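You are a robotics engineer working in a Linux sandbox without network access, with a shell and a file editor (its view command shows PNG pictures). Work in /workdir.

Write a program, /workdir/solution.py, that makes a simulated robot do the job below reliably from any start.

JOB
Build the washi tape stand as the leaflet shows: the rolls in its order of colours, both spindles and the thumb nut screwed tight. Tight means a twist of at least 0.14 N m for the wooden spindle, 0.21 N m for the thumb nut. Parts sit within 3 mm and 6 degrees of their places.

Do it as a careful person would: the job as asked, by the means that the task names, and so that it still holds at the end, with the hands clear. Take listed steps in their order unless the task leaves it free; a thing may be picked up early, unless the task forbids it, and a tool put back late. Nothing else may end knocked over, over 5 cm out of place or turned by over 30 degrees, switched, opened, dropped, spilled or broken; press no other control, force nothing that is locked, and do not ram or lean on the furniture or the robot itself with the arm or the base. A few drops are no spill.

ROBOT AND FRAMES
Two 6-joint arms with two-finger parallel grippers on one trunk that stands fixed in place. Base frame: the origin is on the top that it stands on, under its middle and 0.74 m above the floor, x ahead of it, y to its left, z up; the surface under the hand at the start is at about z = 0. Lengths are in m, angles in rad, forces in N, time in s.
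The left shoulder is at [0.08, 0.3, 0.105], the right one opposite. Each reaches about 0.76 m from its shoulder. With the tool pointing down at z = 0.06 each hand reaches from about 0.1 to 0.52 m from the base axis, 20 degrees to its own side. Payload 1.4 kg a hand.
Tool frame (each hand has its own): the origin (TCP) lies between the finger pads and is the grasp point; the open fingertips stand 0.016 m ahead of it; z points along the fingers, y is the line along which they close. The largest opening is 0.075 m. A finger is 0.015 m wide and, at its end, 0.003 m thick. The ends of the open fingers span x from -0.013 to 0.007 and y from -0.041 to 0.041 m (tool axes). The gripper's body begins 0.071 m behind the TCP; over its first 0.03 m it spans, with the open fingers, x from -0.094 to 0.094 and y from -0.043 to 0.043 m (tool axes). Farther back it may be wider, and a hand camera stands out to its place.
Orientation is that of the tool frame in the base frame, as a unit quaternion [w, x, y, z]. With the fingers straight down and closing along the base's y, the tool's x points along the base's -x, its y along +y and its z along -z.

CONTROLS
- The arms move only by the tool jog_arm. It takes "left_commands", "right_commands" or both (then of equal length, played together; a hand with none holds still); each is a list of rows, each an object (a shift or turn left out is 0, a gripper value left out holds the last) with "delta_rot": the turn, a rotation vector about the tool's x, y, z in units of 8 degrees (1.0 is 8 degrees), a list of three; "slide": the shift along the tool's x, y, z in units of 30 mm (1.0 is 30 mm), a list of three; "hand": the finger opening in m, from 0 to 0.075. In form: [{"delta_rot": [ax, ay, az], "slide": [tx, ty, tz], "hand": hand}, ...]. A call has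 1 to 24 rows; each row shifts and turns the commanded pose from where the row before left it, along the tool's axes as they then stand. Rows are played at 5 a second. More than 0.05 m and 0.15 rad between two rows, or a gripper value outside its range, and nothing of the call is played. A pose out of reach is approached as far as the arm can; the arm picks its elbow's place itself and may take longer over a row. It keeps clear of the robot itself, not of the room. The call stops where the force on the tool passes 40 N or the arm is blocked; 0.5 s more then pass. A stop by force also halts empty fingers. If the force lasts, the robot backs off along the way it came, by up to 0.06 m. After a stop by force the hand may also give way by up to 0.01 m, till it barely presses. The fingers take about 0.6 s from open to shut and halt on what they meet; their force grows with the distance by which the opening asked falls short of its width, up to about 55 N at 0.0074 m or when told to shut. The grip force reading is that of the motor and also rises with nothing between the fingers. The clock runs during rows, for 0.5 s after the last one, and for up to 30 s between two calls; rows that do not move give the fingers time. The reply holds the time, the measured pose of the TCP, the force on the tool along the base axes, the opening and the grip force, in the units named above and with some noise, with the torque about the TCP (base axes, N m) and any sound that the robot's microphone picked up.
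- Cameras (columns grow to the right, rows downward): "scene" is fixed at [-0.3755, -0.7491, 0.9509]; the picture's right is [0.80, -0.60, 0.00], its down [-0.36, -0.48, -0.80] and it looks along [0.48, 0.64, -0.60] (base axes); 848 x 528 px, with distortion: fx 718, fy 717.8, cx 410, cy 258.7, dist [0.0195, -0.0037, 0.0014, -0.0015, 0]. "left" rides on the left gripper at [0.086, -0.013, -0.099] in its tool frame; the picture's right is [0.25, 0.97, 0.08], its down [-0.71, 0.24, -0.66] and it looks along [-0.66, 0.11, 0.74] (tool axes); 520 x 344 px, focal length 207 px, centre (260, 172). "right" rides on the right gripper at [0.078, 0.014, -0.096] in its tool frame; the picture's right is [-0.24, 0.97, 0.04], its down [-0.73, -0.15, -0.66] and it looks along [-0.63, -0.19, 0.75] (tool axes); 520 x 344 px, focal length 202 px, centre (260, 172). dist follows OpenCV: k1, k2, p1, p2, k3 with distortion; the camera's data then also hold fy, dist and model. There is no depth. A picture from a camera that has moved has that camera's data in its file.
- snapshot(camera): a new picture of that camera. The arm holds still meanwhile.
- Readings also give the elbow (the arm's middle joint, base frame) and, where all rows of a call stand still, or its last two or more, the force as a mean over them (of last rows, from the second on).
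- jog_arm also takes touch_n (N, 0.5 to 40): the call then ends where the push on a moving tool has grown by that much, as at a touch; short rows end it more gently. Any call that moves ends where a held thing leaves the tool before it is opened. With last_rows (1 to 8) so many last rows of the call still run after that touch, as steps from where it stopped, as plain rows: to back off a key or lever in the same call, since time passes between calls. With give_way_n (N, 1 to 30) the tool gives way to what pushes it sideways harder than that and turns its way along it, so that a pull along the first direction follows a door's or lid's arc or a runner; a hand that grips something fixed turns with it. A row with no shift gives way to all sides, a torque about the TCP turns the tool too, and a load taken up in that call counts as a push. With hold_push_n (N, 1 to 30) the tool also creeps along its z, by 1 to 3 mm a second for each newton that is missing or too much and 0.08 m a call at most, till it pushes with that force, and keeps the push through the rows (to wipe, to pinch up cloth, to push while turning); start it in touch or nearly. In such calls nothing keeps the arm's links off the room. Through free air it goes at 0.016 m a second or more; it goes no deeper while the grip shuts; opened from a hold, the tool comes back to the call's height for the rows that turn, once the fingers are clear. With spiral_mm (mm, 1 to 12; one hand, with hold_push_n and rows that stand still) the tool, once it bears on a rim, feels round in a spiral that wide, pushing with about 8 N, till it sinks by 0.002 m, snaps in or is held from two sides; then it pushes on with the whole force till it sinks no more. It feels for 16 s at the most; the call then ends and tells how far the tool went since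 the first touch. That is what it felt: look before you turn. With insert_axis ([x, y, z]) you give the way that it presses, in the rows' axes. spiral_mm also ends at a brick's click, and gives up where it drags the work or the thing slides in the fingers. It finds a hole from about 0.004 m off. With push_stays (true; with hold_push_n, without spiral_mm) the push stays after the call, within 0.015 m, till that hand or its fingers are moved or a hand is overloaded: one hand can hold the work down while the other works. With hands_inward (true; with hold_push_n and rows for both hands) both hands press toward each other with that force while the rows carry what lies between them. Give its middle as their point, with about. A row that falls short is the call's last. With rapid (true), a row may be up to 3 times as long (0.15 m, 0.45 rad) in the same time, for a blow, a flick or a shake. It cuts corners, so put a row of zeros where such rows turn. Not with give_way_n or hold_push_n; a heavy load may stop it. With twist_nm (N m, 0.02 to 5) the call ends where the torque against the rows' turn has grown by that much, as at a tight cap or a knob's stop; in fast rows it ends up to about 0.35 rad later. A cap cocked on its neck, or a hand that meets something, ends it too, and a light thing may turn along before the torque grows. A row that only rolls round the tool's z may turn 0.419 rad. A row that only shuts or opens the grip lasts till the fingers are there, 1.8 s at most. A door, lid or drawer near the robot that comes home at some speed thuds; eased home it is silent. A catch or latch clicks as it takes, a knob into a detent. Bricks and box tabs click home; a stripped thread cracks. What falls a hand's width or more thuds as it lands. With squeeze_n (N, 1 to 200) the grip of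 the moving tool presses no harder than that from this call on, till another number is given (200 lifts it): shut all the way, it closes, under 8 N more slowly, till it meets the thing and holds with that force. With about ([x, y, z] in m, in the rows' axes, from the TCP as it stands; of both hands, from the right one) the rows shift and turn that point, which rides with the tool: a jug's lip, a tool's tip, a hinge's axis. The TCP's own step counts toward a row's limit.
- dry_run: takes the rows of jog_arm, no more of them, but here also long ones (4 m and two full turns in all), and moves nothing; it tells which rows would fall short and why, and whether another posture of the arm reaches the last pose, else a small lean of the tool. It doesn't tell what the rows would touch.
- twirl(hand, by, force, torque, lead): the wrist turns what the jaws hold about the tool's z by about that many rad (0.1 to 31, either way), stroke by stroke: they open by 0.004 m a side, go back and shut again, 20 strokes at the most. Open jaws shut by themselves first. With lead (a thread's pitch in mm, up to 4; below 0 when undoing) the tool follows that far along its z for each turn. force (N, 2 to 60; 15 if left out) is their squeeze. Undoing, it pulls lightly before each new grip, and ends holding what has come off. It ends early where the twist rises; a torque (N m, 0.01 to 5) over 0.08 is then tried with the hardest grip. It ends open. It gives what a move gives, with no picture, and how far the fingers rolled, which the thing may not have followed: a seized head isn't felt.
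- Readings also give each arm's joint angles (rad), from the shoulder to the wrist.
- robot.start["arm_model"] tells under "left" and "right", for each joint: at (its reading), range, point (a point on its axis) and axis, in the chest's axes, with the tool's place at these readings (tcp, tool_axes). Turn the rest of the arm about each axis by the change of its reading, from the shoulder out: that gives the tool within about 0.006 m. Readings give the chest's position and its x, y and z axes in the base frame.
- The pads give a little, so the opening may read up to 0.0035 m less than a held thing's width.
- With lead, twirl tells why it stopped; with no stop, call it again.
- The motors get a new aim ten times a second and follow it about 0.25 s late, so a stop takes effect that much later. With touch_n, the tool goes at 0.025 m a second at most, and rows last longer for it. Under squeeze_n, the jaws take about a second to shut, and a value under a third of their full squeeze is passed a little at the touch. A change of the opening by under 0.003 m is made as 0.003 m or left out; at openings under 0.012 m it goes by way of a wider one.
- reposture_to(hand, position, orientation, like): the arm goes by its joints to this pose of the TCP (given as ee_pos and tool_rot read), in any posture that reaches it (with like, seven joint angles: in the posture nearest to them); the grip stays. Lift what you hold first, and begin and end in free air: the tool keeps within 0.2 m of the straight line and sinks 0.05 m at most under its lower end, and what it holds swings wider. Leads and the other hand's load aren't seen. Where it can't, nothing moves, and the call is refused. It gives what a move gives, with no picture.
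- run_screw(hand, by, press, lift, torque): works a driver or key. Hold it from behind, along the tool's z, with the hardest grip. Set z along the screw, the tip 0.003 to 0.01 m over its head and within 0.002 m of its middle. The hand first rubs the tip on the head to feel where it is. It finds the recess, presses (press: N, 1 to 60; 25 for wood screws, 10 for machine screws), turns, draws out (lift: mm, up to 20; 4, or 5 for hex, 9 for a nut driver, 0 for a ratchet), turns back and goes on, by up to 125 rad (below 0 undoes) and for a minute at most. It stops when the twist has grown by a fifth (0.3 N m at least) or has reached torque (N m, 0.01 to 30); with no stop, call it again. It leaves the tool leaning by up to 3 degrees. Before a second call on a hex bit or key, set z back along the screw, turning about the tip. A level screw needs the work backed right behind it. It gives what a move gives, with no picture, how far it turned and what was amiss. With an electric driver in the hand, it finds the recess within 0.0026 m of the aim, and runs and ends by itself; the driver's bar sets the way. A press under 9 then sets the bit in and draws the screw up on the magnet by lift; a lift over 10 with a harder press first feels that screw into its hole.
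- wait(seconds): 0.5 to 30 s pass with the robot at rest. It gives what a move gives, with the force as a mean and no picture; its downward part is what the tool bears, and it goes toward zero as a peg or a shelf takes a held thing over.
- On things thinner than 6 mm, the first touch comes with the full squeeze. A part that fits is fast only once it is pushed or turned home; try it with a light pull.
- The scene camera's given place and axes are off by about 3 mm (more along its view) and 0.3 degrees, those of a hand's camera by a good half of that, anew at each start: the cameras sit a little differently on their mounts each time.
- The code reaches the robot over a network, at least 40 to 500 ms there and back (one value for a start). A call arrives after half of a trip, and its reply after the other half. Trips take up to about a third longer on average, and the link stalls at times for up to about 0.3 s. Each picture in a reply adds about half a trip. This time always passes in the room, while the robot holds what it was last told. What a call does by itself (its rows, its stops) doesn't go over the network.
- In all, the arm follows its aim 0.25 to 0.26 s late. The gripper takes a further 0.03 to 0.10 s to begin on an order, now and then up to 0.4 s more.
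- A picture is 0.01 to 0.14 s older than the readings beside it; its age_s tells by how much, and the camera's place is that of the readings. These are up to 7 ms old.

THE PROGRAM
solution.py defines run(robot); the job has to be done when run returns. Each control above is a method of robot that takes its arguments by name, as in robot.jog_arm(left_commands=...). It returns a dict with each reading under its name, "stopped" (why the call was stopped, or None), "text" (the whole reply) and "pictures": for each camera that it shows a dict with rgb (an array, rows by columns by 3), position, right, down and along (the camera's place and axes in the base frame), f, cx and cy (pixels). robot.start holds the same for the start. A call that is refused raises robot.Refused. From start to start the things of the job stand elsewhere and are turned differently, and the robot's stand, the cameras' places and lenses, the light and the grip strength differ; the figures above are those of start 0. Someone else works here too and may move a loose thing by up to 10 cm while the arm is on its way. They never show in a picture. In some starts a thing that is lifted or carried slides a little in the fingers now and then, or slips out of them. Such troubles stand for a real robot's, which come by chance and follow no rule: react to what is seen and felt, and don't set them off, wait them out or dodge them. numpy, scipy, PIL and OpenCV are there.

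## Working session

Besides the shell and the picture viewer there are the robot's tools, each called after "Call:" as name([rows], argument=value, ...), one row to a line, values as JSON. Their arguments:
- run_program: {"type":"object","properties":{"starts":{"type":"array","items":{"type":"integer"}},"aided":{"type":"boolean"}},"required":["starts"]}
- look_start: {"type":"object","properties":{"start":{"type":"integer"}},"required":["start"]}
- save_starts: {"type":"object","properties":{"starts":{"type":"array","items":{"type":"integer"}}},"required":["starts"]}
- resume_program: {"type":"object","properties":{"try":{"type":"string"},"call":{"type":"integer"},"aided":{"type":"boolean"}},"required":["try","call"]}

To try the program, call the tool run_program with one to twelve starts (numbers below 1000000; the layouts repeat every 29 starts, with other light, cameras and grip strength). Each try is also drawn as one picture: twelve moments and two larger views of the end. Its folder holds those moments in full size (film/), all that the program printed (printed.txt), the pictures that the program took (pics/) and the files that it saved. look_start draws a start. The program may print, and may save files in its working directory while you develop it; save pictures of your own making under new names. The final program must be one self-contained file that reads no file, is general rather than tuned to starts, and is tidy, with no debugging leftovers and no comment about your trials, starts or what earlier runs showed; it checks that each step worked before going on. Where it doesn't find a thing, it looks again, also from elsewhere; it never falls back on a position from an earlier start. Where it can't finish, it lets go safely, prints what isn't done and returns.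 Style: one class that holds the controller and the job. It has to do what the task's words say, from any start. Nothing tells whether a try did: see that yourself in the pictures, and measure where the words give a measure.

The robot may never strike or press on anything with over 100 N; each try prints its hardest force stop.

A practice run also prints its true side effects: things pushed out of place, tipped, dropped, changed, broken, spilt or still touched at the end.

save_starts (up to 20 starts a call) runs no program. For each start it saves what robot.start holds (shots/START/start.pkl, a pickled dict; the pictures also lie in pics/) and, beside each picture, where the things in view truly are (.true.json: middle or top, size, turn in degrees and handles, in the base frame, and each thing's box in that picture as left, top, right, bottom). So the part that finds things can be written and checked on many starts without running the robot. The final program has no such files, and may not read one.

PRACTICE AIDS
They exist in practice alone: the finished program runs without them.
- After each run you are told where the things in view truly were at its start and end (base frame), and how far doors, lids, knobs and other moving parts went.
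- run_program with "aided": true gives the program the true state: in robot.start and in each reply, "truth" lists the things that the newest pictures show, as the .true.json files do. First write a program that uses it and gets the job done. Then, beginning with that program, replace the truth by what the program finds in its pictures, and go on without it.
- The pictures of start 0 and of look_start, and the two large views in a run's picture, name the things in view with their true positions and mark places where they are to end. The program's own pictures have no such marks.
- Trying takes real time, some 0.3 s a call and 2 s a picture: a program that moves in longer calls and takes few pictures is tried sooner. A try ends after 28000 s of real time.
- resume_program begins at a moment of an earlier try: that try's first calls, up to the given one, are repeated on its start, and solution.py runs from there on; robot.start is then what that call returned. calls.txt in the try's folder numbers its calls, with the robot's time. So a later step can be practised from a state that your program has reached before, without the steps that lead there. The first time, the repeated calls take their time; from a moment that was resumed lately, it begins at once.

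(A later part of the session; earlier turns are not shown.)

```bash
cd /workdir && cat src/a_head.py src/b_ctrl.py
```

```text
"""Builds the washi tape stand of the leaflet.

The parts are found by fitting their outlines to the pictures. One Kalman filter holds the parts' poses together with
the errors of the arms' readings and of the cameras' mounts, so that every picture also calibrates the robot.
All poses are in the table frame: the base frame, shifted so that the table top is z = 0.
"""
from contextlib import contextmanager, suppress
from itertools import product
from types import SimpleNamespace as Record

import cv2
import numpy as np
from scipy.linalg import eigvalsh
from scipy.spatial.transform import Rotation

# The kit, in metres.
PLATE_HALF = (0.080, 0.035)
PLATE_TOP = 0.018
LABEL_HALF = 0.030
ROD_TOP = 0.1015
STUD_TOP = 0.027
STUD_OFFSET = 0.048
SPINDLE_RADIUS = 0.014
SPINDLE_SHOULDER = 0.064
SPINDLE_LENGTH = 0.073
TUBE_RADIUS = 0.007
TUBE_LENGTH = 0.0645
ROLL_RADIUS = 0.022
ROLL_HEIGHT = 0.015
CORE_RADIUS = 0.0165
BAR_HALF = (0.065, 0.014)
BAR_HEIGHT = 0.010
NUT_RADIUS = 0.0136
NUT_HEIGHT = 0.014
COLLAR_HEIGHT = 0.004
THREAD_PITCH = 0.0008
THREAD_LENGTH = 0.006
SPINDLE_TWIST = 0.14
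NUT_TWIST = 0.21

# The leaflet's rolls from the bottom up, as (left, right) for someone who faces the label on the base.
ROLL_LAYERS = (("red", "teal"), ("orange", "blue"), ("yellow", "purple"), ("green", "pink"))
# The height over which a hand is clear of all that may stand on the table.
ABOVE_ALL = ROD_TOP + 0.015
# Hues in degrees, in a picture that is balanced so that the table is grey.
HUES = {"red": 5, "orange": 26, "yellow": 52, "green": 124, "teal": 182, "blue": 227, "purple": 273, "pink": 338,
        "wood": 35, "brass": 43}

# The part of the table that is mapped, and how near the leaflets behind the kit are taken to stand until they are seen.
CELL = 0.004
TABLE = np.mgrid[-0.04:0.68:CELL, -0.36:0.68:CELL, 0:1][..., 0].transpose(1, 2, 0)
NEAREST_WALL = 0.41
CLUTTER_HEIGHT = 0.04
# The table ends at a wall on the right. How far that way an arm may go, and where each arm points when it is parked.
RIGHT_LIMIT = -0.55
PARKING = {"left": 1.1, "right": -0.8}

GAMMA = 1.6
# The shares of a part's outline that have to lie on edges for it to count as seen, and below which it counts as missed.
MATCH, MISMATCH = 0.6, 0.45

UP = np.array([0.0, 0.0, 1.0])
TOOL_DOWN = np.diag([-1.0, 1.0, -1.0])
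OVERTURNED = np.diag([1.0, -1.0, -1.0])
FINGERTIP = 0.016
FULL_OPENING = 0.075
# The point between the pads, in the tool frame, that is put on a part's axis.
PINCH = np.array([-0.001, 0.0, 0.009])
# For each kind of part: its width in the jaws, how high up it is pinched, and how hard (N). To be put down elsewhere,
# it may also be pinched at some shifts along its length, and be let go with a lean (rad) from which it settles.
GRIPS = {"spindle": Record(width=0.028, height=0.050, squeeze=40, lean=0, shifts=(0, -0.018, -0.036)),
         "tube": Record(width=0.014, height=0.037, squeeze=40, lean=0, shifts=(0, 0.016)),
         "roll": Record(width=0.044, height=0.010, squeeze=20, lean=0, shifts=(0,)),
         "bar": Record(width=0.028, height=0.0085, squeeze=40, lean=0, shifts=(0, 0.025, -0.025, 0.05, -0.05)),
         "nut": Record(width=0.0275, height=0.010, squeeze=40, lean=0.17, shifts=(0, -0.005))}
# The angles between the tool and a part's axis that a grasp may have, and the turns about that axis.
TILTS = np.radians([0, 7, 14, 21, 28, 35, 45, 52, 60, 70, 80, 90, 100, 115, 128, 135, 142, 170])
TILTS = np.outer(TILTS, [1, -1]).ravel()[1:]
TURN_STEP = np.pi / 12
# By how much each joint trails its aim through friction, the play of the first one (rad), and their stiffness.
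JOINT_LAG = np.array([0.004, 0.008, 0.01, 0.009, 0.007, 0.007])
SHOULDER_PLAY = 0.002
JOINT_STIFFNESS = np.array([80, 80, 80, 10, 10, 10])
# With its elbow bent by less than this (rad), an arm cannot make fine moves.
LEAST_BEND = 0.55
# How well it is known where the robot stops a hand that nears its own body.
BODY_DOUBT = 0.016

# An arm's share of the filter state, and the spread of each entry before anything has been seen.
OFFSET, STAND, MOUNT, FLEX, SLACK = slice(0, 6), slice(6, 12), slice(12, 18), slice(18, 24), slice(24, 30)
ARM_SPREAD = np.array([0.02, 0.02, 0.03, 0.05, 0.05, 0.08,
                       0.01, 0.01, 0.01, 0.015, 0.015, 0.015,
                       0.002, 0.002, 0.005, 0.004, 0.004, 0.004,
                       1e-6, 0.001, 0.002, 0.008, 0.02, 0.008,
                       0.001, 0.0007, 0.0007, 0.0015, 0.0015, 0.0015])
SCENE_SPREAD = np.array([0.004, 0.004, 0.008, 0.006, 0.006, 0.006])


def spin(vector):
    """The rotation matrix of a rotation vector."""
    return Rotation.from_rotvec(np.array(vector, float)).as_matrix()


def rotation_vector(matrix):
    return Rotation.from_matrix(matrix).as_rotvec()


def about(axis, angle):
    """Rotation matrices about the x, y or z axis, for one angle or an array of them."""
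    k = "xyz".index(axis)
    i, j = (k + 1) % 3, (k + 2) % 3
    matrix = np.zeros(np.shape(angle) + (3, 3))
    matrix[..., k, k] = 1
    matrix[..., i, i] = matrix[..., j, j] = np.cos(angle)
    matrix[..., j, i] = np.sin(angle)
    matrix[..., i, j] = -np.sin(angle)
    return matrix


def length(vectors):
    return np.sqrt(np.einsum("...i,...i", vectors, vectors))


def unit(vectors):
    return vectors / (length(vectors)[..., None] + 1e-12)


def wrap(angle):
    return (angle + np.pi) % (2 * np.pi) - np.pi


def heading(vector):
    return np.arctan2(vector[..., 1], vector[..., 0])


def is_askew(R):
    """Whether a part's axis is neither upright nor level."""
    return min(abs(R[2, 2]), length(R[:2, 2])) > 0.02


def twists(origin, axes, point):
    """How `point` shifts and turns as a frame at `origin` shifts along and turns about its `axes` (6 x 6)."""
    return np.block([[axes, np.cross(axes.T, point - origin).T], [np.zeros((3, 3)), axes]])


def sweep(profile, half=(0.0, 0.0), at=0.0, marked=()):
    """Edge samples of the surface that a (radius, height) profile sweeps round an upright axis or a rectangle.

    A row holds the point, its stretch of the edge, the normals of the two faces that meet there, and the way in which
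    it gets darker across the edge. That last is set only at the `marked` corners of the profile, which show even
    where they are no part of the silhouette.
    """
    centres, angles = [], []
    corners = np.array([[1, 1], [-1, 1], [-1, -1], [1, -1], [1, 1]]) * half
    for k in range(4):
        for angle in np.linspace(0, np.pi / 2, 3 if half[0] else 12, endpoint=False):
            centres.append(corners[k])
            angles.append(k * np.pi / 2 + angle)
        for share in np.linspace(0, 1, int(length(corners[k + 1] - corners[k]) / 0.003), endpoint=False):
            centres.append(corners[k] + share * (corners[k + 1] - corners[k]))
            angles.append((k + 1) * np.pi / 2)
    centres = np.c_[centres, np.zeros(len(angles))] + [at, 0, 0]
    radial = np.c_[np.cos(angles), np.sin(angles), np.zeros(len(angles))]
    profile = np.array(profile, float)
    slopes = unit(np.diff(profile, axis=0))
    rings = [centres + r * radial + z * UP for r, z in profile]
    faces = [dz * radial - dr * UP for dr, dz in slopes]
    rows = []
    for i in range(1, len(profile) - 1):
        stretch = (np.roll(rings[i], -1, 0) - np.roll(rings[i], 1, 0)) / 2
        wall = faces[i] if abs(slopes[i, 1]) > abs(slopes[i - 1, 1]) else faces[i - 1]
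        rows.append(np.stack([rings[i], stretch, faces[i - 1], faces[i], unit(wall * [1, 1, 0]) * (i in marked)], 1))
    for i, face in enumerate(faces):
        count = int(np.ceil((profile[i + 1, 1] - profile[i, 1]) / 0.003)) if slopes[i, 1] > 0.1 else 0
        sides = unit(face + np.roll(face, 1, 0)), unit(face + np.roll(face, -1, 0))
        for k in range(count):
            stretch = (rings[i + 1] - rings[i]) / count
            rows.append(np.stack([rings[i] + (k + 0.5) * stretch, stretch, *sides, 0 * face], 1))
    return np.concatenate(rows)


def hole(radius, height, at=0.0):
    """The rim of a hole in a top face."""
    return sweep([(radius + 0.001, height), (radius, height), (0, height - 0.0001)], at=at, marked=[1])


def border(radius, height):
    """The circle in a top face at which a part's colour ends. It is marked twice over, and counts as silhouette."""
    return hole(radius, height) * np.c_[[1, 1, 1, 1, 2]]


def solid(low, high, radius, half=(0.0, 0.0), at=(0.0, 0.0), bore=-1.0):
    """An upright cylinder, ring or box."""
    return Record(low=low, high=high, radius=radius, half=np.array(half), at=np.array(at), bore=bore)


def distance_to(solids, points):
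    """The signed distance from points to the nearest of some solids."""
    nearest = np.full(points.shape[:-1], np.inf)
    for body in solids:
        beyond = np.abs(points[..., :2] - body.at) - body.half
        out = length(np.maximum(beyond, 0)) + np.minimum(np.maximum(beyond[..., 0], beyond[..., 1]), 0)
        side = np.maximum(out - body.radius, body.bore - out)
        end = np.maximum(body.low - points[..., 2], points[..., 2] - body.high)
        inside = np.minimum(np.maximum(side, end), 0)
        nearest = np.minimum(nearest, np.hypot(np.maximum(side, 0), np.maximum(end, 0)) + inside)
    return nearest


def shape(edges, solids):
    """A kind of part: the edges by which it is seen, and the solids that take up its room."""
    edges = np.concatenate(edges)
    height = max(body.high for body in solids)
    middle = UP * (edges[:, 0, 2].min() + edges[:, 0, 2].max()) / 2
    size = max(length(edges[:, 0] - middle).max(), height - middle[2])
    return Record(edges=edges, solids=solids, height=height, middle=middle, size=size)


def drum(radius, top, bottom=0.0, half=(0.0, 0.0), marked=(2,)):
    """The edges of an upright cylinder or box."""
    profile = [(radius - 0.001, bottom), (radius, bottom), (radius, top), (radius - 0.001, top)]
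    return sweep(profile, half, marked=marked)


def plate():
    """The edges of the base, without those that the pale label on one of its sides may blur."""
    edges = drum(0, PLATE_TOP - 0.0003, 0.0033, np.subtract(PLATE_HALF, 0.0003), marked=())
    return edges[(np.abs(edges[:, 0, 0]) > LABEL_HALF + 0.002) | (edges[:, 0, 2] > 0.01)]


# Each part has its origin in the middle of its underside, as it sits in the finished stand.
SHAPES = {
    "base": shape([plate()],
                  [solid(0.003, PLATE_TOP, 0, PLATE_HALF), solid(0, ROD_TOP, 0.003),
                   solid(0, STUD_TOP, 0.003, at=(STUD_OFFSET, 0)), solid(0, STUD_TOP, 0.003, at=(-STUD_OFFSET, 0))]),
    "spindle": shape([sweep([(0.0035, 0.001), (0.0035, 0), (SPINDLE_RADIUS, 0), (SPINDLE_RADIUS, 0.060),
                             (0.011, SPINDLE_SHOULDER), (0.0035, SPINDLE_SHOULDER), (0.0035, 0.0715),
                             (0.002, SPINDLE_LENGTH), (0, SPINDLE_LENGTH)], marked=[1])],
                     [solid(0, 0.060, SPINDLE_RADIUS), solid(0, SPINDLE_SHOULDER, 0.011),
                      solid(0, SPINDLE_LENGTH, 0.0035)]),
    "tube": shape([drum(TUBE_RADIUS, TUBE_LENGTH), hole(0.003, TUBE_LENGTH)], [solid(0, TUBE_LENGTH, TUBE_RADIUS)]),
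    "roll": shape([drum(ROLL_RADIUS, ROLL_HEIGHT, marked=()), border(CORE_RADIUS, ROLL_HEIGHT)],
                  [solid(0, ROLL_HEIGHT, ROLL_RADIUS, bore=0.015)]),
    "bar": shape([drum(0, BAR_HEIGHT, half=BAR_HALF), hole(0.003, BAR_HEIGHT),
                  hole(0.0043, BAR_HEIGHT, STUD_OFFSET), hole(0.0043, BAR_HEIGHT, -STUD_OFFSET)],
                 [solid(0, BAR_HEIGHT, 0, BAR_HALF)]),
    "nut": shape([drum(NUT_RADIUS, NUT_HEIGHT, COLLAR_HEIGHT, marked=(1, 2)),
                  hole(0.0029, NUT_HEIGHT), hole(0.0029, 0) @ OVERTURNED],
                 [solid(COLLAR_HEIGHT, NUT_HEIGHT, NUT_RADIUS), solid(0, COLLAR_HEIGHT, 0.008)]),
}
# The robot's trunk, and the (height, radius, half sides) of the solids that make up an arm's foot.
TRUNK = [solid(0, 0.07, 0.055), solid(0, 0.115, 0.038), solid(0, 0.2, 0.035, at=(-0.02, 0)),
         solid(0, 0.6, 0.045, at=(-0.07, 0))]
FOOT = [(0.054, 0.005, (0.03, 0.096)), (0.116, 0.055, (0, 0)), (0.15, 0.036, (0, 0))]


def seat(x, z, entry, play, clear=0.0, twist=0.0):
    """A part's place in the base's frame.

    The part goes on over a top at the height `entry`, for which it has to be lined up to within `play`. Below `clear`
    nothing can catch it any more. If it is screwed on, it is tight at `twist`.
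    """
    return Record(x=x, z=z, entry=entry, play=play, clear=clear, twist=twist)


def finger_section(z):
    """A finger's thickness and how far it flares toward the tool's -x, at a place along the tool's z."""
    thickness = np.interp(z, [-0.045, -0.0075, FINGERTIP], [0.0255, 0.008, 0.003])
    flare = np.interp(z, [-0.055, -0.04, -0.02, 0, FINGERTIP], [0.09, 0.055, 0.03, 0.014, 0.005])
    return thickness, flare


def inside_gripper(points, gap, margin):
    """Whether points in the tool frame lie in the fingers or in the gripper's body."""
    x, y, z = points[..., 0], np.abs(points[..., 1]), points[..., 2]
    thickness, flare = finger_section(z)
    finger = (z < FINGERTIP + margin) & (y > gap / 2 - margin) & (y < gap / 2 + thickness + margin)
    body = (z < -0.057 + margin) & (y < 0.045 + margin)
    return (finger | body) & (x < 0.007 + margin) & (x > -flare - margin)


def gripper_hull(gap, side):
    """Balls that cover a gripper with its camera and wrist, as rows of (x, y, z, radius) in the tool frame."""
    balls = [(-0.044, 0, z, 0.044) for z in (-0.12, -0.16, -0.2)]
    balls += [(0.084 + u, -0.014 * side + y, -0.104 + u, 0.015) for u in (-0.03, -0.01, 0.01) for y in (-0.012, 0.012)]
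    balls += [(x, y, -0.064, 0.009) for x in np.linspace(-0.088, 0.004, 9) for y in np.linspace(-0.039, 0.039, 8)]
    for z in (FINGERTIP, 0.008, 0, -0.009, -0.018, -0.027, -0.036, -0.045, -0.054):
        thickness, flare = min(0.003 + 0.37 * (FINGERTIP - z), 0.026), 0.005 + 1.22 * (FINGERTIP - z)
        across = gap / 2 + np.linspace(0, thickness, 2 + (thickness > 0.012))
        balls += [(x, y, z, 0.04 * (FINGERTIP - z)) for x in np.linspace(-flare, 0.006, int(flare / 0.009) + 2)
                  for y in np.r_[across, -across]]
    return np.array(balls)


def project(view, points):
    """The pixels (column, row) at which a view shows points."""
    local = (points - view.p) @ view.R
    flat = local[..., :2] / np.maximum(local[..., 2:], 1e-3)
    if view.dist is not None:
        k1, k2, p1, p2, k3 = view.dist
        x, y = flat[..., 0], flat[..., 1]
        r2 = np.minimum(x * x + y * y, 2.0)
        gain = 1 + r2 * (k1 + r2 * (k2 + r2 * k3))
        flat = np.stack([x * gain + 2 * p1 * x * y + p2 * (r2 + 2 * x * x),
                         y * gain + p1 * (r2 + 2 * y * y) + 2 * p2 * x * y], -1)
    return flat * view.focal + view.centre


def cast(view, pixels, height):
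    """Where the rays through pixels meet a level plane."""
    flat = (pixels - view.centre) / view.focal
    for _ in range(1 if view.dist is None else 3):
        rays = np.concatenate([flat, np.ones_like(flat[..., :1])], -1) @ view.R.T
< truncated lines 314-394 >
...ge"])[joints],
                     origin=np.array([*points[0, :2], points[1, 2]]), shoulder=links[0, 0], upper=length(links[1]),
                     fore=length(links[2]), crook=q[1] + q[2] - np.arctan2(links[2, 0], links[2, 2]),
                     wrist=links[3] @ [np.sin(pitch), 0, np.cos(pitch)], tool=np.zeros(3),
                     slot=slice(index * len(ARM_SPREAD), (index + 1) * len(ARM_SPREAD)),
                     q=q, aim=None, moves=np.zeros(6), lag=JOINT_LAG, play=0.0, gap=FULL_OPENING,
                     twist=0.0, pull=0.0, held=None)
        wrist, axes = self._forward(arm, q)[:2]
        arm.tool = (model["tcp"] + chest - wrist) @ axes
        aside = about("z", PARKING[name])
        arm.parked = self._inverse(arm, arm.origin + aside @ [0.2, 0, 0.13], aside @ about("y", -0.4) @ TOOL_DOWN)
        upper_arm = np.linspace(*self._forward(arm, arm.parked)[2][1:3], 4)[1:]
        arm.parked_solids = [solid(z - 0.07, z + 0.06, 0.07, at=(x, y)) for x, y, z in upper_arm]
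        return arm

    def _other(self, arm):
        return self.right if arm is self.left else self.left

    def _make_part(self, name, kind, colour, place):
        """A part's pose (p, R) is given in the frame of its carrier: an arm, the base, or None for the table."""
        first = self.scene_slot.stop + 6 * len(self.parts)
        part = Record(name=name, kind=kind, colour=colour, shape=SHAPES[kind], slot=slice(first, first + 6),
                      opening=GRIPS[kind].width + 0.014 if kind in GRIPS else None,
                      seat=place, p=None, R=np.eye(3), carrier=None, misses=0)
        self.parts.append(part)
        return part

    # ---------------------------------------------------------------- kinematics

    @staticmethod
    def _forward(arm, q):
        """The tool's pose as the robot reads it, and each joint's point and axis, for joint angles q."""
        turret = about("z", -arm.side * q[..., 0])
        points = [arm.origin + 0 * turret[..., 0], arm.origin + arm.shoulder * turret[..., 0]]
        pitch = q[..., 1] + q[..., 2] + q[..., 3]
        for link, angle in ((arm.upper, q[..., 1]), (arm.fore, q[..., 1] + q[..., 2] - arm.crook), (arm.wrist, pitch)):
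            points.append(points[-1] + link * (turret @ about("y", angle))[..., 2])
        pitched = turret @ about("y", pitch - np.pi)
        leaned = pitched @ about("x", arm.side * (q[..., 4] - np.pi / 2))
        R = leaned @ about("z", arm.side * q[..., 5]) @ TOOL_DOWN
        axes = [-arm.side * turret[..., 2], turret[..., 1], turret[..., 1], turret[..., 1],
                arm.side * pitched[..., 0], arm.side * leaned[..., 2]]
        return points[-1] + R @ arm.tool, R, np.stack(points + points[-1:], -2), np.stack(axes, -2)

    @staticmethod
    def _inverse(arm, p, R):
        """The joint angles for a tool pose as the robot reads it. Out of reach, the elbow is beyond its range."""
        wrist = p - R @ arm.tool - arm.origin
        azimuth = heading(wrist)
        local = about("z", -azimuth) @ R @ TOOL_DOWN
        pitch = np.pi + np.arctan2(local[..., 0, 2], local[..., 2, 2])
        lean = np.arcsin(np.clip(-local[..., 1, 2], -1, 1))
        roll = np.arctan2(local[..., 1, 0], local[..., 1, 1])
        out = length(wrist[..., :2]) - arm.shoulder - arm.wrist * np.sin(pitch)
        up = wrist[..., 2] - arm.wrist * np.cos(pitch)
        bend = np.arccos(np.clip((out ** 2 + up ** 2 - arm.upper ** 2 - arm.fore ** 2) / (2 * arm.upper * arm.fore),
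                                 -1, 1))
        shoulder = np.arctan2(out, up) - np.arctan2(arm.fore * np.sin(bend), arm.upper + arm.fore * np.cos(bend))
        elbow = np.where(bend > 0.05, bend + arm.crook, -1.0)
        return np.stack([-arm.side * azimuth, shoulder, elbow, pitch - shoulder - elbow,
                         np.pi / 2 + arm.side * lean, arm.side * roll], -1)

    @staticmethod
    def _leeway(arm, q):
        """How far joint angles are from the nearest end of a range; negative beyond it."""
        return np.minimum(q - arm.limits[:, 0], arm.limits[:, 1] - q).min(-1)

    def _gravity_load(self, arm, q):
        """Roughly the torque with which the arm's own weight bends each joint."""
        p, R, points, axes = self._forward(arm, q)
        links = (points[..., 1:4, :] + points[..., 2:5, :]) / 2
        centres = np.concatenate([links, points[..., 5:, :], (p + R @ [-0.045, 0, -0.09])[..., None, :]], -2)
        weights = 9.81 * np.triu(np.tile([1.5, 1.0, 0.5, 0.4, 0.7], (6, 1)), -1)
        levers = weights @ centres - weights.sum(1)[:, None] * points
        return axes[..., 1] * levers[..., 0] - axes[..., 0] * levers[..., 1]

    def _give(self, arm, q, point):
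        """Which way a point at the tool gives to a force from below, for each unit that it rises."""
        points, axes = self._forward(arm, q)[2:]
        effects = np.cross(axes, point - points)
        way = np.sum(effects * effects[..., 2:] / JOINT_STIFFNESS[:, None], -2)
        return way / way[..., 2:]

    def _joint_errors(self, arm, q):
        errors = self.errors[arm.slot]
        return errors[OFFSET] + errors[SLACK] + errors[FLEX] * self._gravity_load(arm, q) + np.eye(6)[0] * arm.play

    def _true_arm(self, arm, q):
        """Like _forward, but where the arm truly is when its joints read q."""
        p, R, points, axes = self._forward(arm, q + self._joint_errors(arm, q))
        stand = self.errors[arm.slot][STAND]
        turn = spin(stand[3:])
        shift = arm.origin + stand[:3] - turn @ arm.origin
        return p @ turn.T + shift, turn @ R, points @ turn.T + shift, axes @ turn.T

    def _tool(self, arm):
        return self._true_arm(arm, arm.q)[:2]

    def _joints_for(self, arm, p, R):
        """What the joints have to read for the tool to be truly at a pose."""
        stand = self.errors[arm.slot][STAND]
        turn = spin(stand[3:])
        q = self._inverse(arm, (p - arm.origin - stand[:3]) @ turn + arm.origin, turn.T @ R)
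        return q - self._joint_errors(arm, q - self._joint_errors(arm, q))

    # ---------------------------------------------------------------- the filter

    def _doubt_calibration(self):
        spread = np.concatenate([ARM_SPREAD, ARM_SPREAD, SCENE_SPREAD])
        self._set_doubt(slice(0, len(spread)), np.diag(spread ** 2))

    def _set_doubt(self, slot, covariance):
        self.covariance[slot] = 0
        self.covariance[:, slot] = 0
        self.covariance[slot, slot] = covariance

    def _add_doubt(self, part, spread):
        self.covariance[part.slot, part.slot] += np.diag(np.square(spread))

    def _is_arm(self, carrier):
        return carrier is self.left or carrier is self.right

    def _frame(self, carrier):
        """The pose of an arm's tool, of a part, or of the table (None)."""
        if carrier is None:
            return np.zeros(3), np.eye(3)
        if self._is_arm(carrier):
            return self._tool(carrier)
        p, R = self._frame(carrier.carrier)
        return p + R @ carrier.p, R @ carrier.R

    def _frame_motion(self, carrier, point):
        """How a point that is fixed in a carrier's frame shifts and turns with the filter's state."""
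        if carrier is None:
            return np.zeros((6, len(self.covariance)))
        if not self._is_arm(carrier):
            motion = self._frame_motion(carrier.carrier, point)
            motion[:, carrier.slot] = twists(self._frame(carrier)[0], self._frame(carrier.carrier)[1], point)
            return motion
        points, axes = self._true_arm(carrier, carrier.q)[2:]
        joints = np.vstack([np.cross(axes, point - points).T, axes.T])
        motion = self._frame_motion(None, point)
        own = motion[:, carrier.slot]
        own[:, OFFSET] = own[:, SLACK] = joints
        own[:, FLEX] = joints * self._gravity_load(carrier, carrier.q)
        own[:, STAND] = twists(carrier.origin, np.eye(3), point)
        return motion

    def _relative_motion(self, view, part, point):
        """How a point of a part (or of the table) moves against a view's camera with the filter's state."""
        motion = self._frame_motion(part, point) - self._frame_motion(view.arm, point)
        own = motion[:, view.arm.slot][:, MOUNT] if view.arm else motion[:, self.scene_slot]
        own -= twists(view.p, view.R, point)
        return motion

    def _place_camera(self, view):
        error = self.errors[view.arm.slot][MOUNT] if view.arm else self.errors[self.scene_slot]
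        p, R = self._frame(view.arm)
        view.p = p + R @ (view.mount_p + view.mount_R @ error[:3])
        view.R = R @ view.mount_R @ spin(error[3:])

    def _learn(self, motion, information, pull):
        """The Kalman update for a measurement of `motion @ state`, given in information form."""
        cross = self.covariance @ motion.T
        gain = cross @ np.linalg.inv(np.eye(len(motion)) + information @ motion @ cross)
        change = gain @ pull
        self.covariance -= gain @ information @ cross.T
        self.covariance = (self.covariance + self.covariance.T) / 2
        self.errors += change[:len(self.errors)]
        for part in self._known_parts():
            part.p = part.p + change[part.slot][:3]
            part.R = spin(change[part.slot][3:]) @ part.R

    def _loosen(self, arm, travel):
        """The slack in the joints is forgotten as the arm moves on."""
        slot = slice(arm.slot.start + SLACK.start, arm.slot.stop)
        kept = np.exp(-travel / 0.05)
        self.errors[slot] *= kept
        self.covariance[slot] *= kept
        self.covariance[:, slot] *= kept
        self.covariance[slot, slot] += np.diag((1 - kept ** 2) * ARM_SPREAD[SLACK] ** 2)

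    def _known_parts(self):
        return [part for part in self.parts
                if part.p is not None and (part.carrier is not self.base or self.base.p is not None)]

    def _hand_over(self, part, carrier):
        """Let a part ride with another carrier from now on, at the place where it is."""
        p, R = self._frame(part)
        origin, axes = self._frame(carrier)
        change = np.eye(len(self.covariance))
        change[part.slot] = twists(p, axes, p).T @ (self._frame_motion(part, p) - self._frame_motion(carrier, p))
        self.covariance = change @ self.covariance @ change.T
        part.p, part.R, part.carrier = (p - origin) @ axes, axes.T @ R, carrier

    @staticmethod
    def _resting_doubt(kind, R, shift, turn):
        """The covariance of a part that rests on the table or leans on something."""
        if is_askew(R):
            return np.diag(np.square([shift] * 3 + [2 * turn] * 3))
        round_upright = kind not in ("base", "bar") and abs(R[2, 2]) > 0.7
        return np.diag(np.square([shift, shift, 0.0002, 0.002, 0.002, 0.002 if round_upright else turn]))

    def _rest(self, part, p, R, shift=0.02, turn=0.1):
        """Take a part to rest on the table near a pose."""
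        part.p, part.R, part.carrier = p, R, None
        self._set_doubt(part.slot, self._resting_doubt(part.kind, R, shift, turn))

    def _seat(self, part, height):
        """Take a part to be on the axis of its seat, at about a height."""
        part.p, part.R, part.carrier = np.array([part.seat.x, 0, height]), np.eye(3), self.base
        self._set_doubt(part.slot, np.diag(np.square([part.seat.play, part.seat.play, 0.001, 0.005, 0.005, 0.005])))

    # ---------------------------------------------------------------- the controls

    def _read(self, reply):
        for name, arm in self.arms.items():
            w, x, y, z = reply[f"{name}_tool_rot"]
            q = self._inverse(arm, np.array(reply[f"{name}_ee_pos"]), Rotation.from_quat([x, y, z, w]).as_matrix())
            self._loosen(arm, np.abs(q - arm.q).max())
            arm.play = np.clip(arm.play + arm.q[0] - q[0], -SHOULDER_PLAY, SHOULDER_PLAY)
            arm.q, arm.gap = q, reply[f"{name}_finger_gap"]
            arm.twist, arm.pull = reply[f"{name}_moment"][2], -reply[f"{name}_wrist_force"][2]
            arm.force = np.array(reply[f"{name}_wrist_force"]) #D
        return reply

    def _jog(self, arm, rows, **options):
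        """Play rows on one arm, and give what the robot says to them. A stop raises a RuntimeError."""
        text = ""
        for first in range(0, len(rows), 24):
            reply = self._read(self.robot.jog_arm(**{f"{arm.name}_commands": rows[first:first + 24]}, **options))
            if reply["stopped"]:
                arm.aim, arm.moves = None, np.zeros(6)
                raise RuntimeError(f"the {arm.name} arm was stopped: {reply['stopped']}")
            text += reply["text"]
        return text

    def _rows(self, arm, postures, opening):
        """The rows that lead from the first of some postures through the others."""
        p, R = self._forward(arm, np.array(postures))[:2]
        turns = rotation_vector(R[:-1].transpose(0, 2, 1) @ R[1:])
        rows = [{"slide": (shift @ axes / 0.03).tolist(), "delta_rot": (turn / np.radians(8)).tolist()}
                for shift, axes, turn in zip(np.diff(p, axis=0), R, turns)]
        if opening is not None:
            rows[0]["hand"] = float(opening)
        return rows

    def _follow(self, arm, path, opening=None, pace=0.045, free=True, **options):
        """Go through joint angles, aiming beyond each by as much as the joints' friction will hold them back.

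        Rows are steps from the last aim, which is kept track of. Moves through `free` air refine it and the friction.
        """
        last, swing = arm.q, 0.3 if options.get("rapid") else 0.14
        aims = [arm.q if arm.aim is None else arm.aim]
        for q in path:
            sense = np.sign(q - last) * (np.abs(q - last) > 0.0008)
            aim = np.clip(q + sense * arm.lag, *arm.limits.T)
            p, R = self._forward(arm, np.linspace(aims[-1], aim, 9))[:2]
            turn = length(rotation_vector(R[1:] @ R[:-1].transpose(0, 2, 1))).max()
            count = int(8 * max(length(np.diff(p, axis=0)).max() / pace, turn / swing)) + 1
            aims.extend(np.linspace(aims[-1], aim, count + 1)[1:])
            last = q
        text = self._jog(arm, self._rows(arm, aims, opening), **options)
        short = length(self._forward(arm, arm.q)[0] - self._forward(arm, last)[0])
        arm.aim = aims[-1]
        if "leant on" in text:
            raise RuntimeError(f"the {arm.name} arm touched something")
        if "would meet" in text and short > 0.004:
            arm.aim, arm.moves = None, np.zeros(6)
            self.say('shied', short * 1e3) #D
            if short > 0.012:
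                raise RuntimeError(f"the {arm.name} arm would meet the robot's body")
        elif free:
            miss = np.clip(arm.q - last, -0.03, 0.03) * np.abs(sense)
            arm.moves += np.abs(sense)
            arm.aim = arm.aim + miss * np.maximum(1 / (arm.moves + 0.5), 0.2)
            arm.lag = np.clip(arm.lag - 0.06 * sense * miss * (arm.moves > 2), 0.4 * JOINT_LAG, 2 * JOINT_LAG)
```

```bash
cd /workdir && cat src/e_move.py; cat th.py; cat nt.py; cat s.sh; cat full.py
```

```text
    # ---------------------------------------------------------------- moving

    def _clearance(self, arm, q, gap, spare=(), load=None):
        """For rows of joint angles, how far the hand and its load keep from the table, from the known things, from the
        robot's body, and from what may lie where the table is not known to be bare."""
        balls = gripper_hull(gap, arm.side)
        if load:
            points = load.shape.edges[::len(load.shape.edges) // 60 | 1, 0] @ load.R.T + load.p
            balls = np.r_[balls, np.c_[points, np.zeros(len(points))]]
        p, R, joints, axes = self._true_arm(arm, q)
        wrist_motor = joints[:, 4] + 0.07 * arm.side * axes[:, 4]
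        forearm = np.concatenate([np.linspace(joints[:, 2], joints[:, 3], 7, axis=1),
                                  *np.linspace(joints[:, 3:5].swapaxes(0, 1), wrist_motor, 4, axis=2)], 1)
        points = np.concatenate([p[:, None] + balls[:, :3] @ R.transpose(0, 2, 1), forearm], 1)
        radii = np.r_[balls[:, 3], np.full(forearm.shape[1], 0.04)]
        wall = np.interp(points[..., 1], TABLE[0, :, 1], self.wall)
        nearest = (wall - points[..., 0]) * np.cos(0.47) + np.minimum(points[..., 2], 0.25) * np.sin(0.47)
        nearest = np.minimum(nearest, points[..., 1] - RIGHT_LIMIT)
        near, body = points[..., 0] < 0.2, np.full(nearest.shape, np.inf)
        if near.any():
            # The robot guards the arms' feet by where it reads the hand to be.
            read, (p, R) = points.copy(), self._forward(arm, q)[:2]
            read[:, :len(balls)] = p[:, None] + balls[:, :3] @ R.transpose(0, 2, 1)
            body[near] = np.minimum(distance_to(TRUNK + self._other(arm).parked_solids, points[near]),
                                    distance_to(self.feet, read[near]))
        for part in self._known_parts():
            if part is not load and not any(part is other for other in spare):
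                origin, axes = self._frame(part)
                near = length(points - origin - axes @ part.shape.middle) < part.shape.size + radii + 0.025
                local = (points[near] - origin) @ axes
                nearest[near] = np.minimum(nearest[near], distance_to(part.shape.solids, local))
        height = points[..., 2] - radii
        return np.array([height - self.floor, np.minimum(nearest - radii, 0.025), body - radii,
                         np.where(self._is_bare(points), np.inf, height - CLUTTER_HEIGHT)]).min(2)

    def _is_bare(self, points):
        cells = np.clip(np.round((points - TABLE[0, 0])[..., :2] / CELL).astype(int), 0, np.array(self.bare.shape) - 1)
        return self.bare[cells[..., 0], cells[..., 1]]

    def _raised(self, arm, q, rise):
        """A posture above another, with the tool leaning outward where the wrist can bend no farther."""
        p, R = self._forward(arm, q)[:2]
        radial = (p - arm.origin) * [1, 1, 0]
        inward = unit(radial) * np.interp(length(radial), [0.12, 0.25, 0.5], [-0.8, 0, 1])
        return np.clip(self._inverse(arm, p + rise * (UP - inward), R), *(arm.limits + [0.03, -0.03]).T) if rise else q

    @staticmethod
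    def _way(path):
        """Postures at short steps along a path of postures."""
        return np.concatenate([np.linspace(a, b, int(np.abs(b - a) @ [16, 16, 12, 8, 8, 4]) + 2)[1:]
                               for a, b in zip(path, path[1:])])

    def _route(self, arm, goal, gap):
        """The lowest path to a posture that keeps clear of things. If no height is enough, it is bent round them."""
        ends = np.array([arm.q, goal])
        places = self._forward(arm, ends)[0]
        tight = np.minimum(self._clearance(arm, ends, gap, load=arm.held), np.c_[[0, 0, 0.01, 0]])[:, None] - 0.001

        def lack(path):
            way = self._way(path)
            wanted = np.minimum((tight + 0.2 * length(self._forward(arm, way)[0][:, None] - places)).min(2), 0.02)
            lacking = np.maximum(wanted - self._clearance(arm, way, gap, load=arm.held), 0).max(0)
            return lacking.max() + lacking.mean()

        best, least = None, np.inf
        for up, down in sorted(product((0, 0.03, 0.07, 0.12, 0.18), repeat=2), key=sum):
            path = np.array([arm.q, self._raised(arm, arm.q, up), self._raised(arm, goal, down), goal])
            if least > 0.002 and (lacking := lack(path)) < least - 0.002:
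                best, least = path, lacking
        if least > 0.004:
            best = np.insert(best, 2, best[1:3].mean(0), 0)
            self.say('bending route', least * 1e3) #D
        for _ in range(400):
            path, k = best.copy(), self.random.integers(1, len(best) - 1)
            bend = self.random.normal(size=6) * self.random.choice([0, 0.05, 0.3], 6)
            path[k] = np.clip(path[k] + bend, *(arm.limits + [0.03, -0.03]).T)
            detour = length(np.diff(path, axis=0)).sum() - length(np.diff(best, axis=0)).sum()
            if least > 0.004 and (lacking := lack(path)) < least - 0.003 * detour:
                best, least = path, lacking
        if least > 0.004: self.say('tight route', least * 1e3) #D
        return [q for q, last in zip(best[1:-1], best) if (q != last).any() and (q != goal).any()] + [goal]

    def _travel(self, arm, goal, opening=None):
        opening = None if arm.held else opening
        gap = arm.gap if opening is None else max(opening, arm.gap)
        if self._leeway(arm, goal) < -0.15:
            raise RuntimeError("a pose is out of reach")
        route = self._route(arm, goal, gap)
        way = np.r_[[arm.q], self._way([arm.q, *route])]
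        try:
            self._follow(arm, route, opening)
        except RuntimeError:
            # Back off from whatever the arm may have met.
            reached = np.abs(way - arm.q).sum(1).argmin()
            self._follow(arm, way[reached::-1][:4])
            raise

    def _admits(self, arm, p, R, gap):
        """Whether the robot lets its tool come to a pose that may be near its own body."""
        q = self._joints_for(arm, p + np.outer([0.015, 0], UP), R)
        if self._clearance(arm, q, gap)[2].min() > BODY_DOUBT:
            return True
        self._make_way_for(arm)
        way = self._way([arm.q, *self._route(arm, q[0], gap)])
        rows = self._rows(arm, [arm.q, *way[np.linspace(0, len(way) - 1, 23).astype(int)], q[1]], gap)
        return "last pose" not in self.robot.dry_run(**{f"{arm.name}_commands": rows})["text"]

    def _glide(self, arm, p, R, **options):
        """Take the tool to a pose along a straight line."""
        start, axes = self._tool(arm)
        turn = rotation_vector(R @ axes.T)
        shares = np.linspace(0, 1, int(length(p - start) / 0.015) + 2)[1:, None]
        self._trace(arm, start + shares * (p - start), spin(shares * turn) @ axes, **options)

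    def _trace(self, arm, p, R, **options):
        """Take the tool through some poses."""
        path = self._joints_for(arm, p, R)
        if self._leeway(arm, path).min() < -0.25:
            raise RuntimeError("a pose is out of reach")
        self._follow(arm, np.clip(path, *arm.limits.T), **options)

    def _headroom(self, arm, p, R, height):
        """How much of a height the tool can go straight up from a pose, within reach and off the robot's body."""
        heights = np.linspace(0, height, 9)
        q = self._joints_for(arm, p + np.outer(heights, UP), R)
        body = self._clearance(arm, q, arm.gap)[2]
        free = (self._leeway(arm, q) > -0.15) & (body > min(body[0] - 0.003, 0.008)) | (heights < 0.016)
        return heights[np.cumprod(free).sum() - 1]

    def _rise(self, arm, height):
        p, R = self._tool(arm)
        self._glide(arm, p + self._headroom(arm, p, R, height) * UP, R)

    def _withdraw(self, arm):
        """Take a hand straight up from among the things."""
        self._rise(arm, max(ABOVE_ALL + 0.005 - self._tool(arm)[0][2], 0.01))

    def _nudge(self, arm, point, shift, tolerance=(0.0003, 0.0008, 0.0003), **options):
        """Shift a point that rides with the tool a little, sideways, up and outward each by one joint alone.

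        Every move has some scatter, but a joint that need not move stays put by its friction. Tells whether any had to.
        """
        points, axes = self._true_arm(arm, arm.q)[2:]
        joints = [0, 1, 3]
        effects = np.cross(axes, point - points)[joints]
        turns = np.linalg.solve(effects.T, shift)
        q = arm.q.copy()
        q[joints] += turns * (np.abs(turns) * length(effects) > tolerance)
        if (q == arm.q).all():
            return False
        self._follow(arm, [q], **options)
        return True

    def _settle(self, arm, p, tolerance):
        """Nudge the tool to a place that it has nearly reached."""
        for _ in range(4):
            tool = self._tool(arm)[0]
            if tolerance[0] > 0.001 and length(p - tool) > 0.003: self.say('settle', _, (p - tool) * 1e3) #D
            if not self._nudge(arm, tool, p - tool, tolerance):
                break

    def _grip(self, arm, opening, **options):
        self._jog(arm, [{"hand": float(opening)}], **options)

    # ---------------------------------------------------------------- grasping

    @staticmethod
    def _holds(part, shifts=(0.0,)):
        """A part's poses in the tool frame when it is pinched at each tilt, and at some shifts along its length.

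        A thin part is pinched nearer to the fingertips, so that they clear the table where it lies.
        """
        grip = GRIPS[part.kind]
        pinch = PINCH + [0, 0, max(0.010 - grip.width / 2, 0)]
        R = (about("y", np.tile(TILTS, len(shifts))) @ TOOL_DOWN).transpose(0, 2, 1)
        along = R[..., 0] if part.kind == "bar" else R[..., 2]
        return pinch - grip.height * R[..., 2] - np.repeat(shifts, len(TILTS))[:, None] * along, R

    def _reaches(self, arm, part, holds, p, R, rises):
        """How an arm can have a part at a pose, and at some heights above it.

        For each hold (None: the present one) and each turn about the part's own axis it gives the tool's pose and a
        cost, which is infinite where the arm cannot reach or would run into something. After setbacks, chance has a
        say in it.
        """
        holds = holds or (part.p[None], part.R[None])
        turns = about("z", np.arange(0, 6.28, np.pi if part.kind == "bar" else TURN_STEP))
        tool_R = R @ turns @ holds[1].transpose(0, 2, 1)[:, None]
        tool_p = p - (tool_R @ holds[0][:, None, :, None])[..., 0]
        q = self._joints_for(arm, tool_p + np.array(rises)[:, None, None, None] * UP, tool_R)
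        leeway = np.minimum(self._leeway(arm, q), q[..., 2] - arm.crook - LEAST_BEND).min(0)
        cost = np.full(leeway.shape, np.inf)
        ok = (leeway > 0.03) & (tool_R[..., 2, 2] < -0.3) & (np.abs(tool_R[..., 2, 1]) < 0.14)
        if ok.any():
            floor, room, body, clutter = self._clearance(arm, q[0][ok], part.opening, spare=[part])
            room += 0.0005 * min(self.setbacks, 4)
            cost[ok] = (np.where((floor > -0.001) & (room > 0.001) & (body > -BODY_DOUBT), 0, np.inf)
                        + 0.004 / (np.abs(room) + 0.001) + np.maximum(2 - body / BODY_DOUBT, 0) ** 3 / 2
                        + 0.02 / leeway[ok] + 4 * (1 + tool_R[ok][:, 2, 2]) + 0.1 * np.abs(q[0][ok][:, 5])
                        - 20 * np.minimum(clutter, 0) + 0.5 * self.setbacks * self.random.random(len(room)))
        return Record(p=tool_p, R=tool_R, cost=cost)

    @staticmethod
    def _tool_for(arm, p, R, like):
        """The tool pose that puts the held part at a pose, turned about the part's axis to be nearest to `like`."""
        part = arm.held
        x = R.T @ like @ part.R[:, 0]
        turn = np.round(heading(x) / np.pi) * np.pi if part.kind == "bar" else heading(x)
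        tool_R = R @ about("z", turn) @ part.R.T
        return p - tool_R @ part.p, tool_R

    @staticmethod
    def _feels(arm, part):
        """Whether the jaws are as far apart as a part is wide."""
        return -0.006 < arm.gap - GRIPS[part.kind].width < 0.002

    def _seize(self, arm, part, squeeze=None):
        self._grip(arm, 0, squeeze_n=squeeze or GRIPS[part.kind].squeeze)
        if not self._feels(arm, part):
            self.say('gap', arm.gap) #D
            raise RuntimeError(f"the jaws missed the {part.name}")

    def _centre_in_jaws(self, part):
        """Tell the filter that the jaws have a part squarely between them."""
        lever = GRIPS[part.kind].height * part.R[:, 2]
        lines = [part.R[:, 2], part.R[:, 0]][:2 if part.kind == "bar" else 1]
        across = np.eye(3)[1]
        slopes = np.array([np.r_[across, np.cross(lever, across)]]
                          + [np.r_[0, 0, 0, np.cross(line, across)] for line in lines])
        errors = np.array([part.p + lever] + lines)[:, 1]
        weights = np.array([0.0003, 0.006, 0.006][:len(errors)]) ** -2
        self._learn(slopes @ np.eye(len(self.covariance))[part.slot], np.diag(weights), -weights * errors)

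    def _let_go(self, arm):
        part, arm.held = arm.held, None
        self._hand_over(part, None)
        self._grip(arm, part.opening)
from rp import *
for run in sys.argv[1:]:
    d,log,base,S=load(run);t=open(d+'/out.txt').read();t=t[t.rindex(' screw '):]
    import re;n0=int(re.findall(r'#(\d+)',t)[0]);b=builder(run);off=None;o=[]
    side=t.split()[1]
    for n in range(n0-1,base+len(log)):
        name,k,r=log[n-base]
        if name=='snapshot' and n in S:
            off=S[n][1][2]-list(r['pictures'].values())[0]['position'][2];o.append('| nut %.1f'%(S[n][4]['thumb nut'][0][2]*1e3-92.5))
        elif off is not None and side+'_ee_pos' in r: o.append('%s%.1f'%('g' if r[side+'_finger_gap']<.03 else 'o',(r[side+'_ee_pos'][2]+off-.016-.0925)*1e3))
    print(run,' '.join(o))
import glob,re,sys,numpy as np
out=[]
for f in sorted(glob.glob('runs/'+sys.argv[1]+'*/out.txt')):
    t=open(f).read()
    if 'MOUNTED thumb' not in t: continue
    L=t[t.index('STEP thumb'):].split('\n')
    S=[l for l in L if ' stroke ' in l];M=[l for l in L if 'MOUNTED' in l][0];T=[l for l in L if 'tightened' in l]
    y=lambda l:int(re.findall(r'\(T \[[^\]]*\] (-?\d+) \d+\)',l)[0])
    try:
        w=np.degrees(float(S[-1].split()[4]));turned=(y(S[-2])-y(S[-1])+20)%360-20
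        out.append('%s slip%4.0f then%3d %s%s'%(f[5:8]+f[14:17],w-turned,(y(S[-1])-y(M)+180)%360-180,T[-1].split('tightened')[1].replace('0.',''),'*'*(len(T)-1)))
    except Exception as e: pass
for a,b in zip(out[::2],out[1::2]+['']): print(a.ljust(62),b)
#!/bin/bash
for d in runs/$1*; do echo "== $d" $(awk '/== STEP/{if(n)printf "%s",c; n=1;c=0} /lined up/{c++} END{print c}' $d/out.txt) $(grep -c 'not tightened' $d/out.txt); grep -E 'SETBACK|tight route|shied|TEXT|Gave|Error' $d/out.txt | grep -v 'TEXT.*held thing left' | sed -E 's/RuntimeError//; s/; the commanded.*//; s/was stopped: stopped in//' | head -${2:-12} | cut -c1-150; done
import sys,glob; sys.path.insert(0,'/workdir')
from dev import *
def main(r): StandBuilder(r).build()
def run(robot): harness(robot,main)
```

```bash
cd /workdir && grep -n "_sightings_on_stand" -A42 src/d_find.py | sed -n 1,130p; grep -n "def _seize" -A30 src/*.py; grep -n "def _holds" -A32 src/*.py
```

```text
93:    def _sightings_on_stand(self, part, views):
94-        """Like _sightings, for a flat part that has come to lie on top of something in the stand."""
95-        tops, lowest = [], 0 if part.kind == "roll" else part.seat.z - 0.005
96-        for other in self._known_parts():
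97-            if other is self.base or other.carrier is self.base:
98-                p, R = self._frame(other)
99-                for top in (p + R @ [*body.at, body.high] for body in other.shape.solids):
100-                    if top[2] > lowest and all(length(top - known) > 0.008 for known in tops):
101-                        tops.append(top)
102-        turns = np.linspace(-0.3, 0.3, 7) if part.kind == "bar" else [0]
103-        lean = 0.012 / max(part.shape.size, 0.04)
104-        doubt = np.diag(np.square([0.01, 0.01, 0.005, 0.2, 0.2, 0.1]))
105-        for top in tops:
106-            outlines = [(self._outline(view, part, top, self.base.R), view) for view in views]
107-            outlines = sorted((pair for pair in outlines if pair[0]), key=lambda pair: -pair[0].extent * pair[0].share)
108-            for (_, view), turn, tilt in product(outlines[:2], turns, lean * np.r_[np.eye(3), -np.eye(2, 3)] * [1, 1, 0]):
109-                R = self.base.R @ about("z", turn) @ spin(tilt)
110-                fit = self._fit(view, part, top + part.shape.middle - R @ part.shape.middle, R, doubt)
111-                if fit and fit.score > 0.65:
112-                    self._refine(part, fit, views)
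113-                    yield fit, view
114-
115-    def _find(self, part, views, needed, fallen=False):
116-        """Search views for a part that rests on the table or the base. Tells whether there was the evidence needed."""
117-        part.p, part.carrier, part.misses = None, None, 0
118-        penalty = 0.4 if needed > 0.4 else 0.05
119-        candidates = [(self._evidence(part, fit.p, fit.R, views, penalty) * (0.75 if anyhow else 1), fit, view)
120-                      for anyhow in {False, fallen} for fit, view in self._sightings(part, views, anyhow)]
121-        if fallen and part.shape.height < 0.02 and all(evidence < needed for evidence, _, _ in candidates):
122-            candidates = [(self._evidence(part, fit.p, fit.R, views), fit, view)
123:                          for fit, view in self._sightings_on_stand(part, views)]
124-        evidence, fit, view = max(candidates, key=lambda candidate: candidate[0], default=(0, None, None))
125-        self.debug = candidates #D
126-        if len(views) > 1: self.say('find', part.name, len(views), evidence, fit and fit.p * 1e3, fit and fit.R[:, 2]) #D
127-        if evidence < needed:
128-            return False
129-        self._rest(part, fit.p, fit.R, 0.05, 0.3)
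130-        with self._recalled(view):
131-            self._learn(self._relative_motion(view, part, part.p), fit.information, np.zeros(6))
132-        self.covariance[part.slot, part.slot] += self._resting_doubt(part.kind, part.R, 0.001, 0.02)
133-        return True
134-
135-    @contextmanager
136-    def _recalled(self, view):
137-        """For a while, take an arm to be as it was when its camera took a view."""
138-        arm = view.arm or self.left
139-        present = arm.q, arm.play
140-        arm.q, arm.play = view.posture or present
141-        yield
142-        arm.q, arm.play = present
143-
144-    def _read_label(self, views):
145-        """Turn the base's frame so that its label faces -y. Tells whether the views show on which side that is."""
146-        p, R = self._frame(self.base)
147-        along = np.linspace(-0.07, 0.07, 57)
148-        on_label, off_label = np.abs(along) < LABEL_HALF - 0.003, np.abs(along) > LABEL_HALF + 0.005
149-        vote = 0.0
150-        for view in views:
151-            side = np.sign((view.p - p) @ R[:, 1])
152-            points = p + np.c_[along, 0 * along + side * (PLATE_HALF[1] + 0.0005), 0 * along + 0.0105] @ R.T
153-            shown = ~self._hidden(view, points, self._bodies(self.base))
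154-            if min(shown[on_label].sum(), shown[off_label].sum()) > 8:
155-                brightness = sample(view.image, project(view, points)[None])[0].mean(1)
156-                contrast = np.median(brightness[shown & on_label]) - np.median(brightness[shown & off_label])
157-                ray = view.p - points.mean(0)
158-                height = 0.012 * view.focal[0] * abs(ray @ R[:, 1]) / (ray @ ray)
159-                vote += side * np.clip(height - 2.5, 0, 3) * np.clip(contrast / 0.07 - 1, -1, 2)
160-        if vote > 0:
161-            self.base.R = R @ about("z", np.pi)
162-        self.say('label', vote, np.degrees(heading(self.base.R[:, 0]))) #D
163-        return abs(vote) > 4
164-
165-    def _map_table(self, views):
src/e_move.py:217:    def _seize(self, arm, part, squeeze=None):
src/e_move.py-218-        self._grip(arm, 0, squeeze_n=squeeze or GRIPS[part.kind].squeeze)
src/e_move.py-219-        if not self._feels(arm, part):
src/e_move.py-220-            self.say('gap', arm.gap) #D
src/e_move.py-221-            raise RuntimeError(f"the jaws missed the {part.name}")
src/e_move.py-222-
src/e_move.py-223-    def _centre_in_jaws(self, part):
src/e_move.py-224-        """Tell the filter that the jaws have a part squarely between them."""
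src/e_move.py-225-        lever = GRIPS[part.kind].height * part.R[:, 2]
src/e_move.py-226-        lines = [part.R[:, 2], part.R[:, 0]][:2 if part.kind == "bar" else 1]
src/e_move.py-227-        across = np.eye(3)[1]
src/e_move.py-228-        slopes = np.array([np.r_[across, np.cross(lever, across)]]
src/e_move.py-229-                          + [np.r_[0, 0, 0, np.cross(line, across)] for line in lines])
src/e_move.py-230-        errors = np.array([part.p + lever] + lines)[:, 1]
src/e_move.py-231-        weights = np.array([0.0003, 0.006, 0.006][:len(errors)]) ** -2
src/e_move.py-232-        self._learn(slopes @ np.eye(len(self.covariance))[part.slot], np.diag(weights), -weights * errors)
src/e_move.py-233-
src/e_move.py-234-    def _let_go(self, arm):
src/e_move.py-235-        part, arm.held = arm.held, None
src/e_move.py-236-        self._hand_over(part, None)
src/e_move.py-237-        self._grip(arm, part.opening)
src/e_move.py:168:    def _holds(part, shifts=(0.0,)):
src/e_move.py-169-        """A part's poses in the tool frame when it is pinched at each tilt, and at some shifts along its length.
src/e_move.py-170-
src/e_move.py-171-        A thin part is pinched nearer to the fingertips, so that they clear the table where it lies.
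src/e_move.py-172-        """
src/e_move.py-173-        grip = GRIPS[part.kind]
src/e_move.py-174-        pinch = PINCH + [0, 0, max(0.010 - grip.width / 2, 0)]
src/e_move.py-175-        R = (about("y", np.tile(TILTS, len(shifts))) @ TOOL_DOWN).transpose(0, 2, 1)
src/e_move.py-176-        along = R[..., 0] if part.kind == "bar" else R[..., 2]
src/e_move.py-177-        return pinch - grip.height * R[..., 2] - np.repeat(shifts, len(TILTS))[:, None] * along, R
src/e_move.py-178-
src/e_move.py-179-    def _reaches(self, arm, part, holds, p, R, rises):
src/e_move.py-180-        """How an arm can have a part at a pose, and at some heights above it.
src/e_move.py-181-
src/e_move.py-182-        For each hold (None: the present one) and each turn about the part's own axis it gives the tool's pose and a
src/e_move.py-183-        cost, which is infinite where the arm cannot reach or would run into something. After setbacks, chance has a
src/e_move.py-184-        say in it.
src/e_move.py-185-        """
src/e_move.py-186-        holds = holds or (part.p[None], part.R[None])
src/e_move.py-187-        turns = about("z", np.arange(0, 6.28, np.pi if part.kind == "bar" else TURN_STEP))
src/e_move.py-188-        tool_R = R @ turns @ holds[1].transpose(0, 2, 1)[:, None]
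src/e_move.py-189-        tool_p = p - (tool_R @ holds[0][:, None, :, None])[..., 0]
src/e_move.py-190-        q = self._joints_for(arm, tool_p + np.array(rises)[:, None, None, None] * UP, tool_R)
src/e_move.py-191-        leeway = np.minimum(self._leeway(arm, q), q[..., 2] - arm.crook - LEAST_BEND).min(0)
src/e_move.py-192-        cost = np.full(leeway.shape, np.inf)
src/e_move.py-193-        ok = (leeway > 0.03) & (tool_R[..., 2, 2] < -0.3) & (np.abs(tool_R[..., 2, 1]) < 0.14)
src/e_move.py-194-        if ok.any():
src/e_move.py-195-            floor, room, body, clutter = self._clearance(arm, q[0][ok], part.opening, spare=[part])
src/e_move.py-196-            room += 0.0005 * min(self.setbacks, 4)
src/e_move.py-197-            cost[ok] = (np.where((floor > -0.001) & (room > 0.001) & (body > -BODY_DOUBT), 0, np.inf)
src/e_move.py-198-                        + 0.004 / (np.abs(room) + 0.001) + np.maximum(2 - body / BODY_DOUBT, 0) ** 3 / 2
src/e_move.py-199-                        + 0.02 / leeway[ok] + 4 * (1 + tool_R[ok][:, 2, 2]) + 0.1 * np.abs(q[0][ok][:, 5])
src/e_move.py-200-                        - 20 * np.minimum(clutter, 0) + 0.5 * self.setbacks * self.random.random(len(room)))
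```

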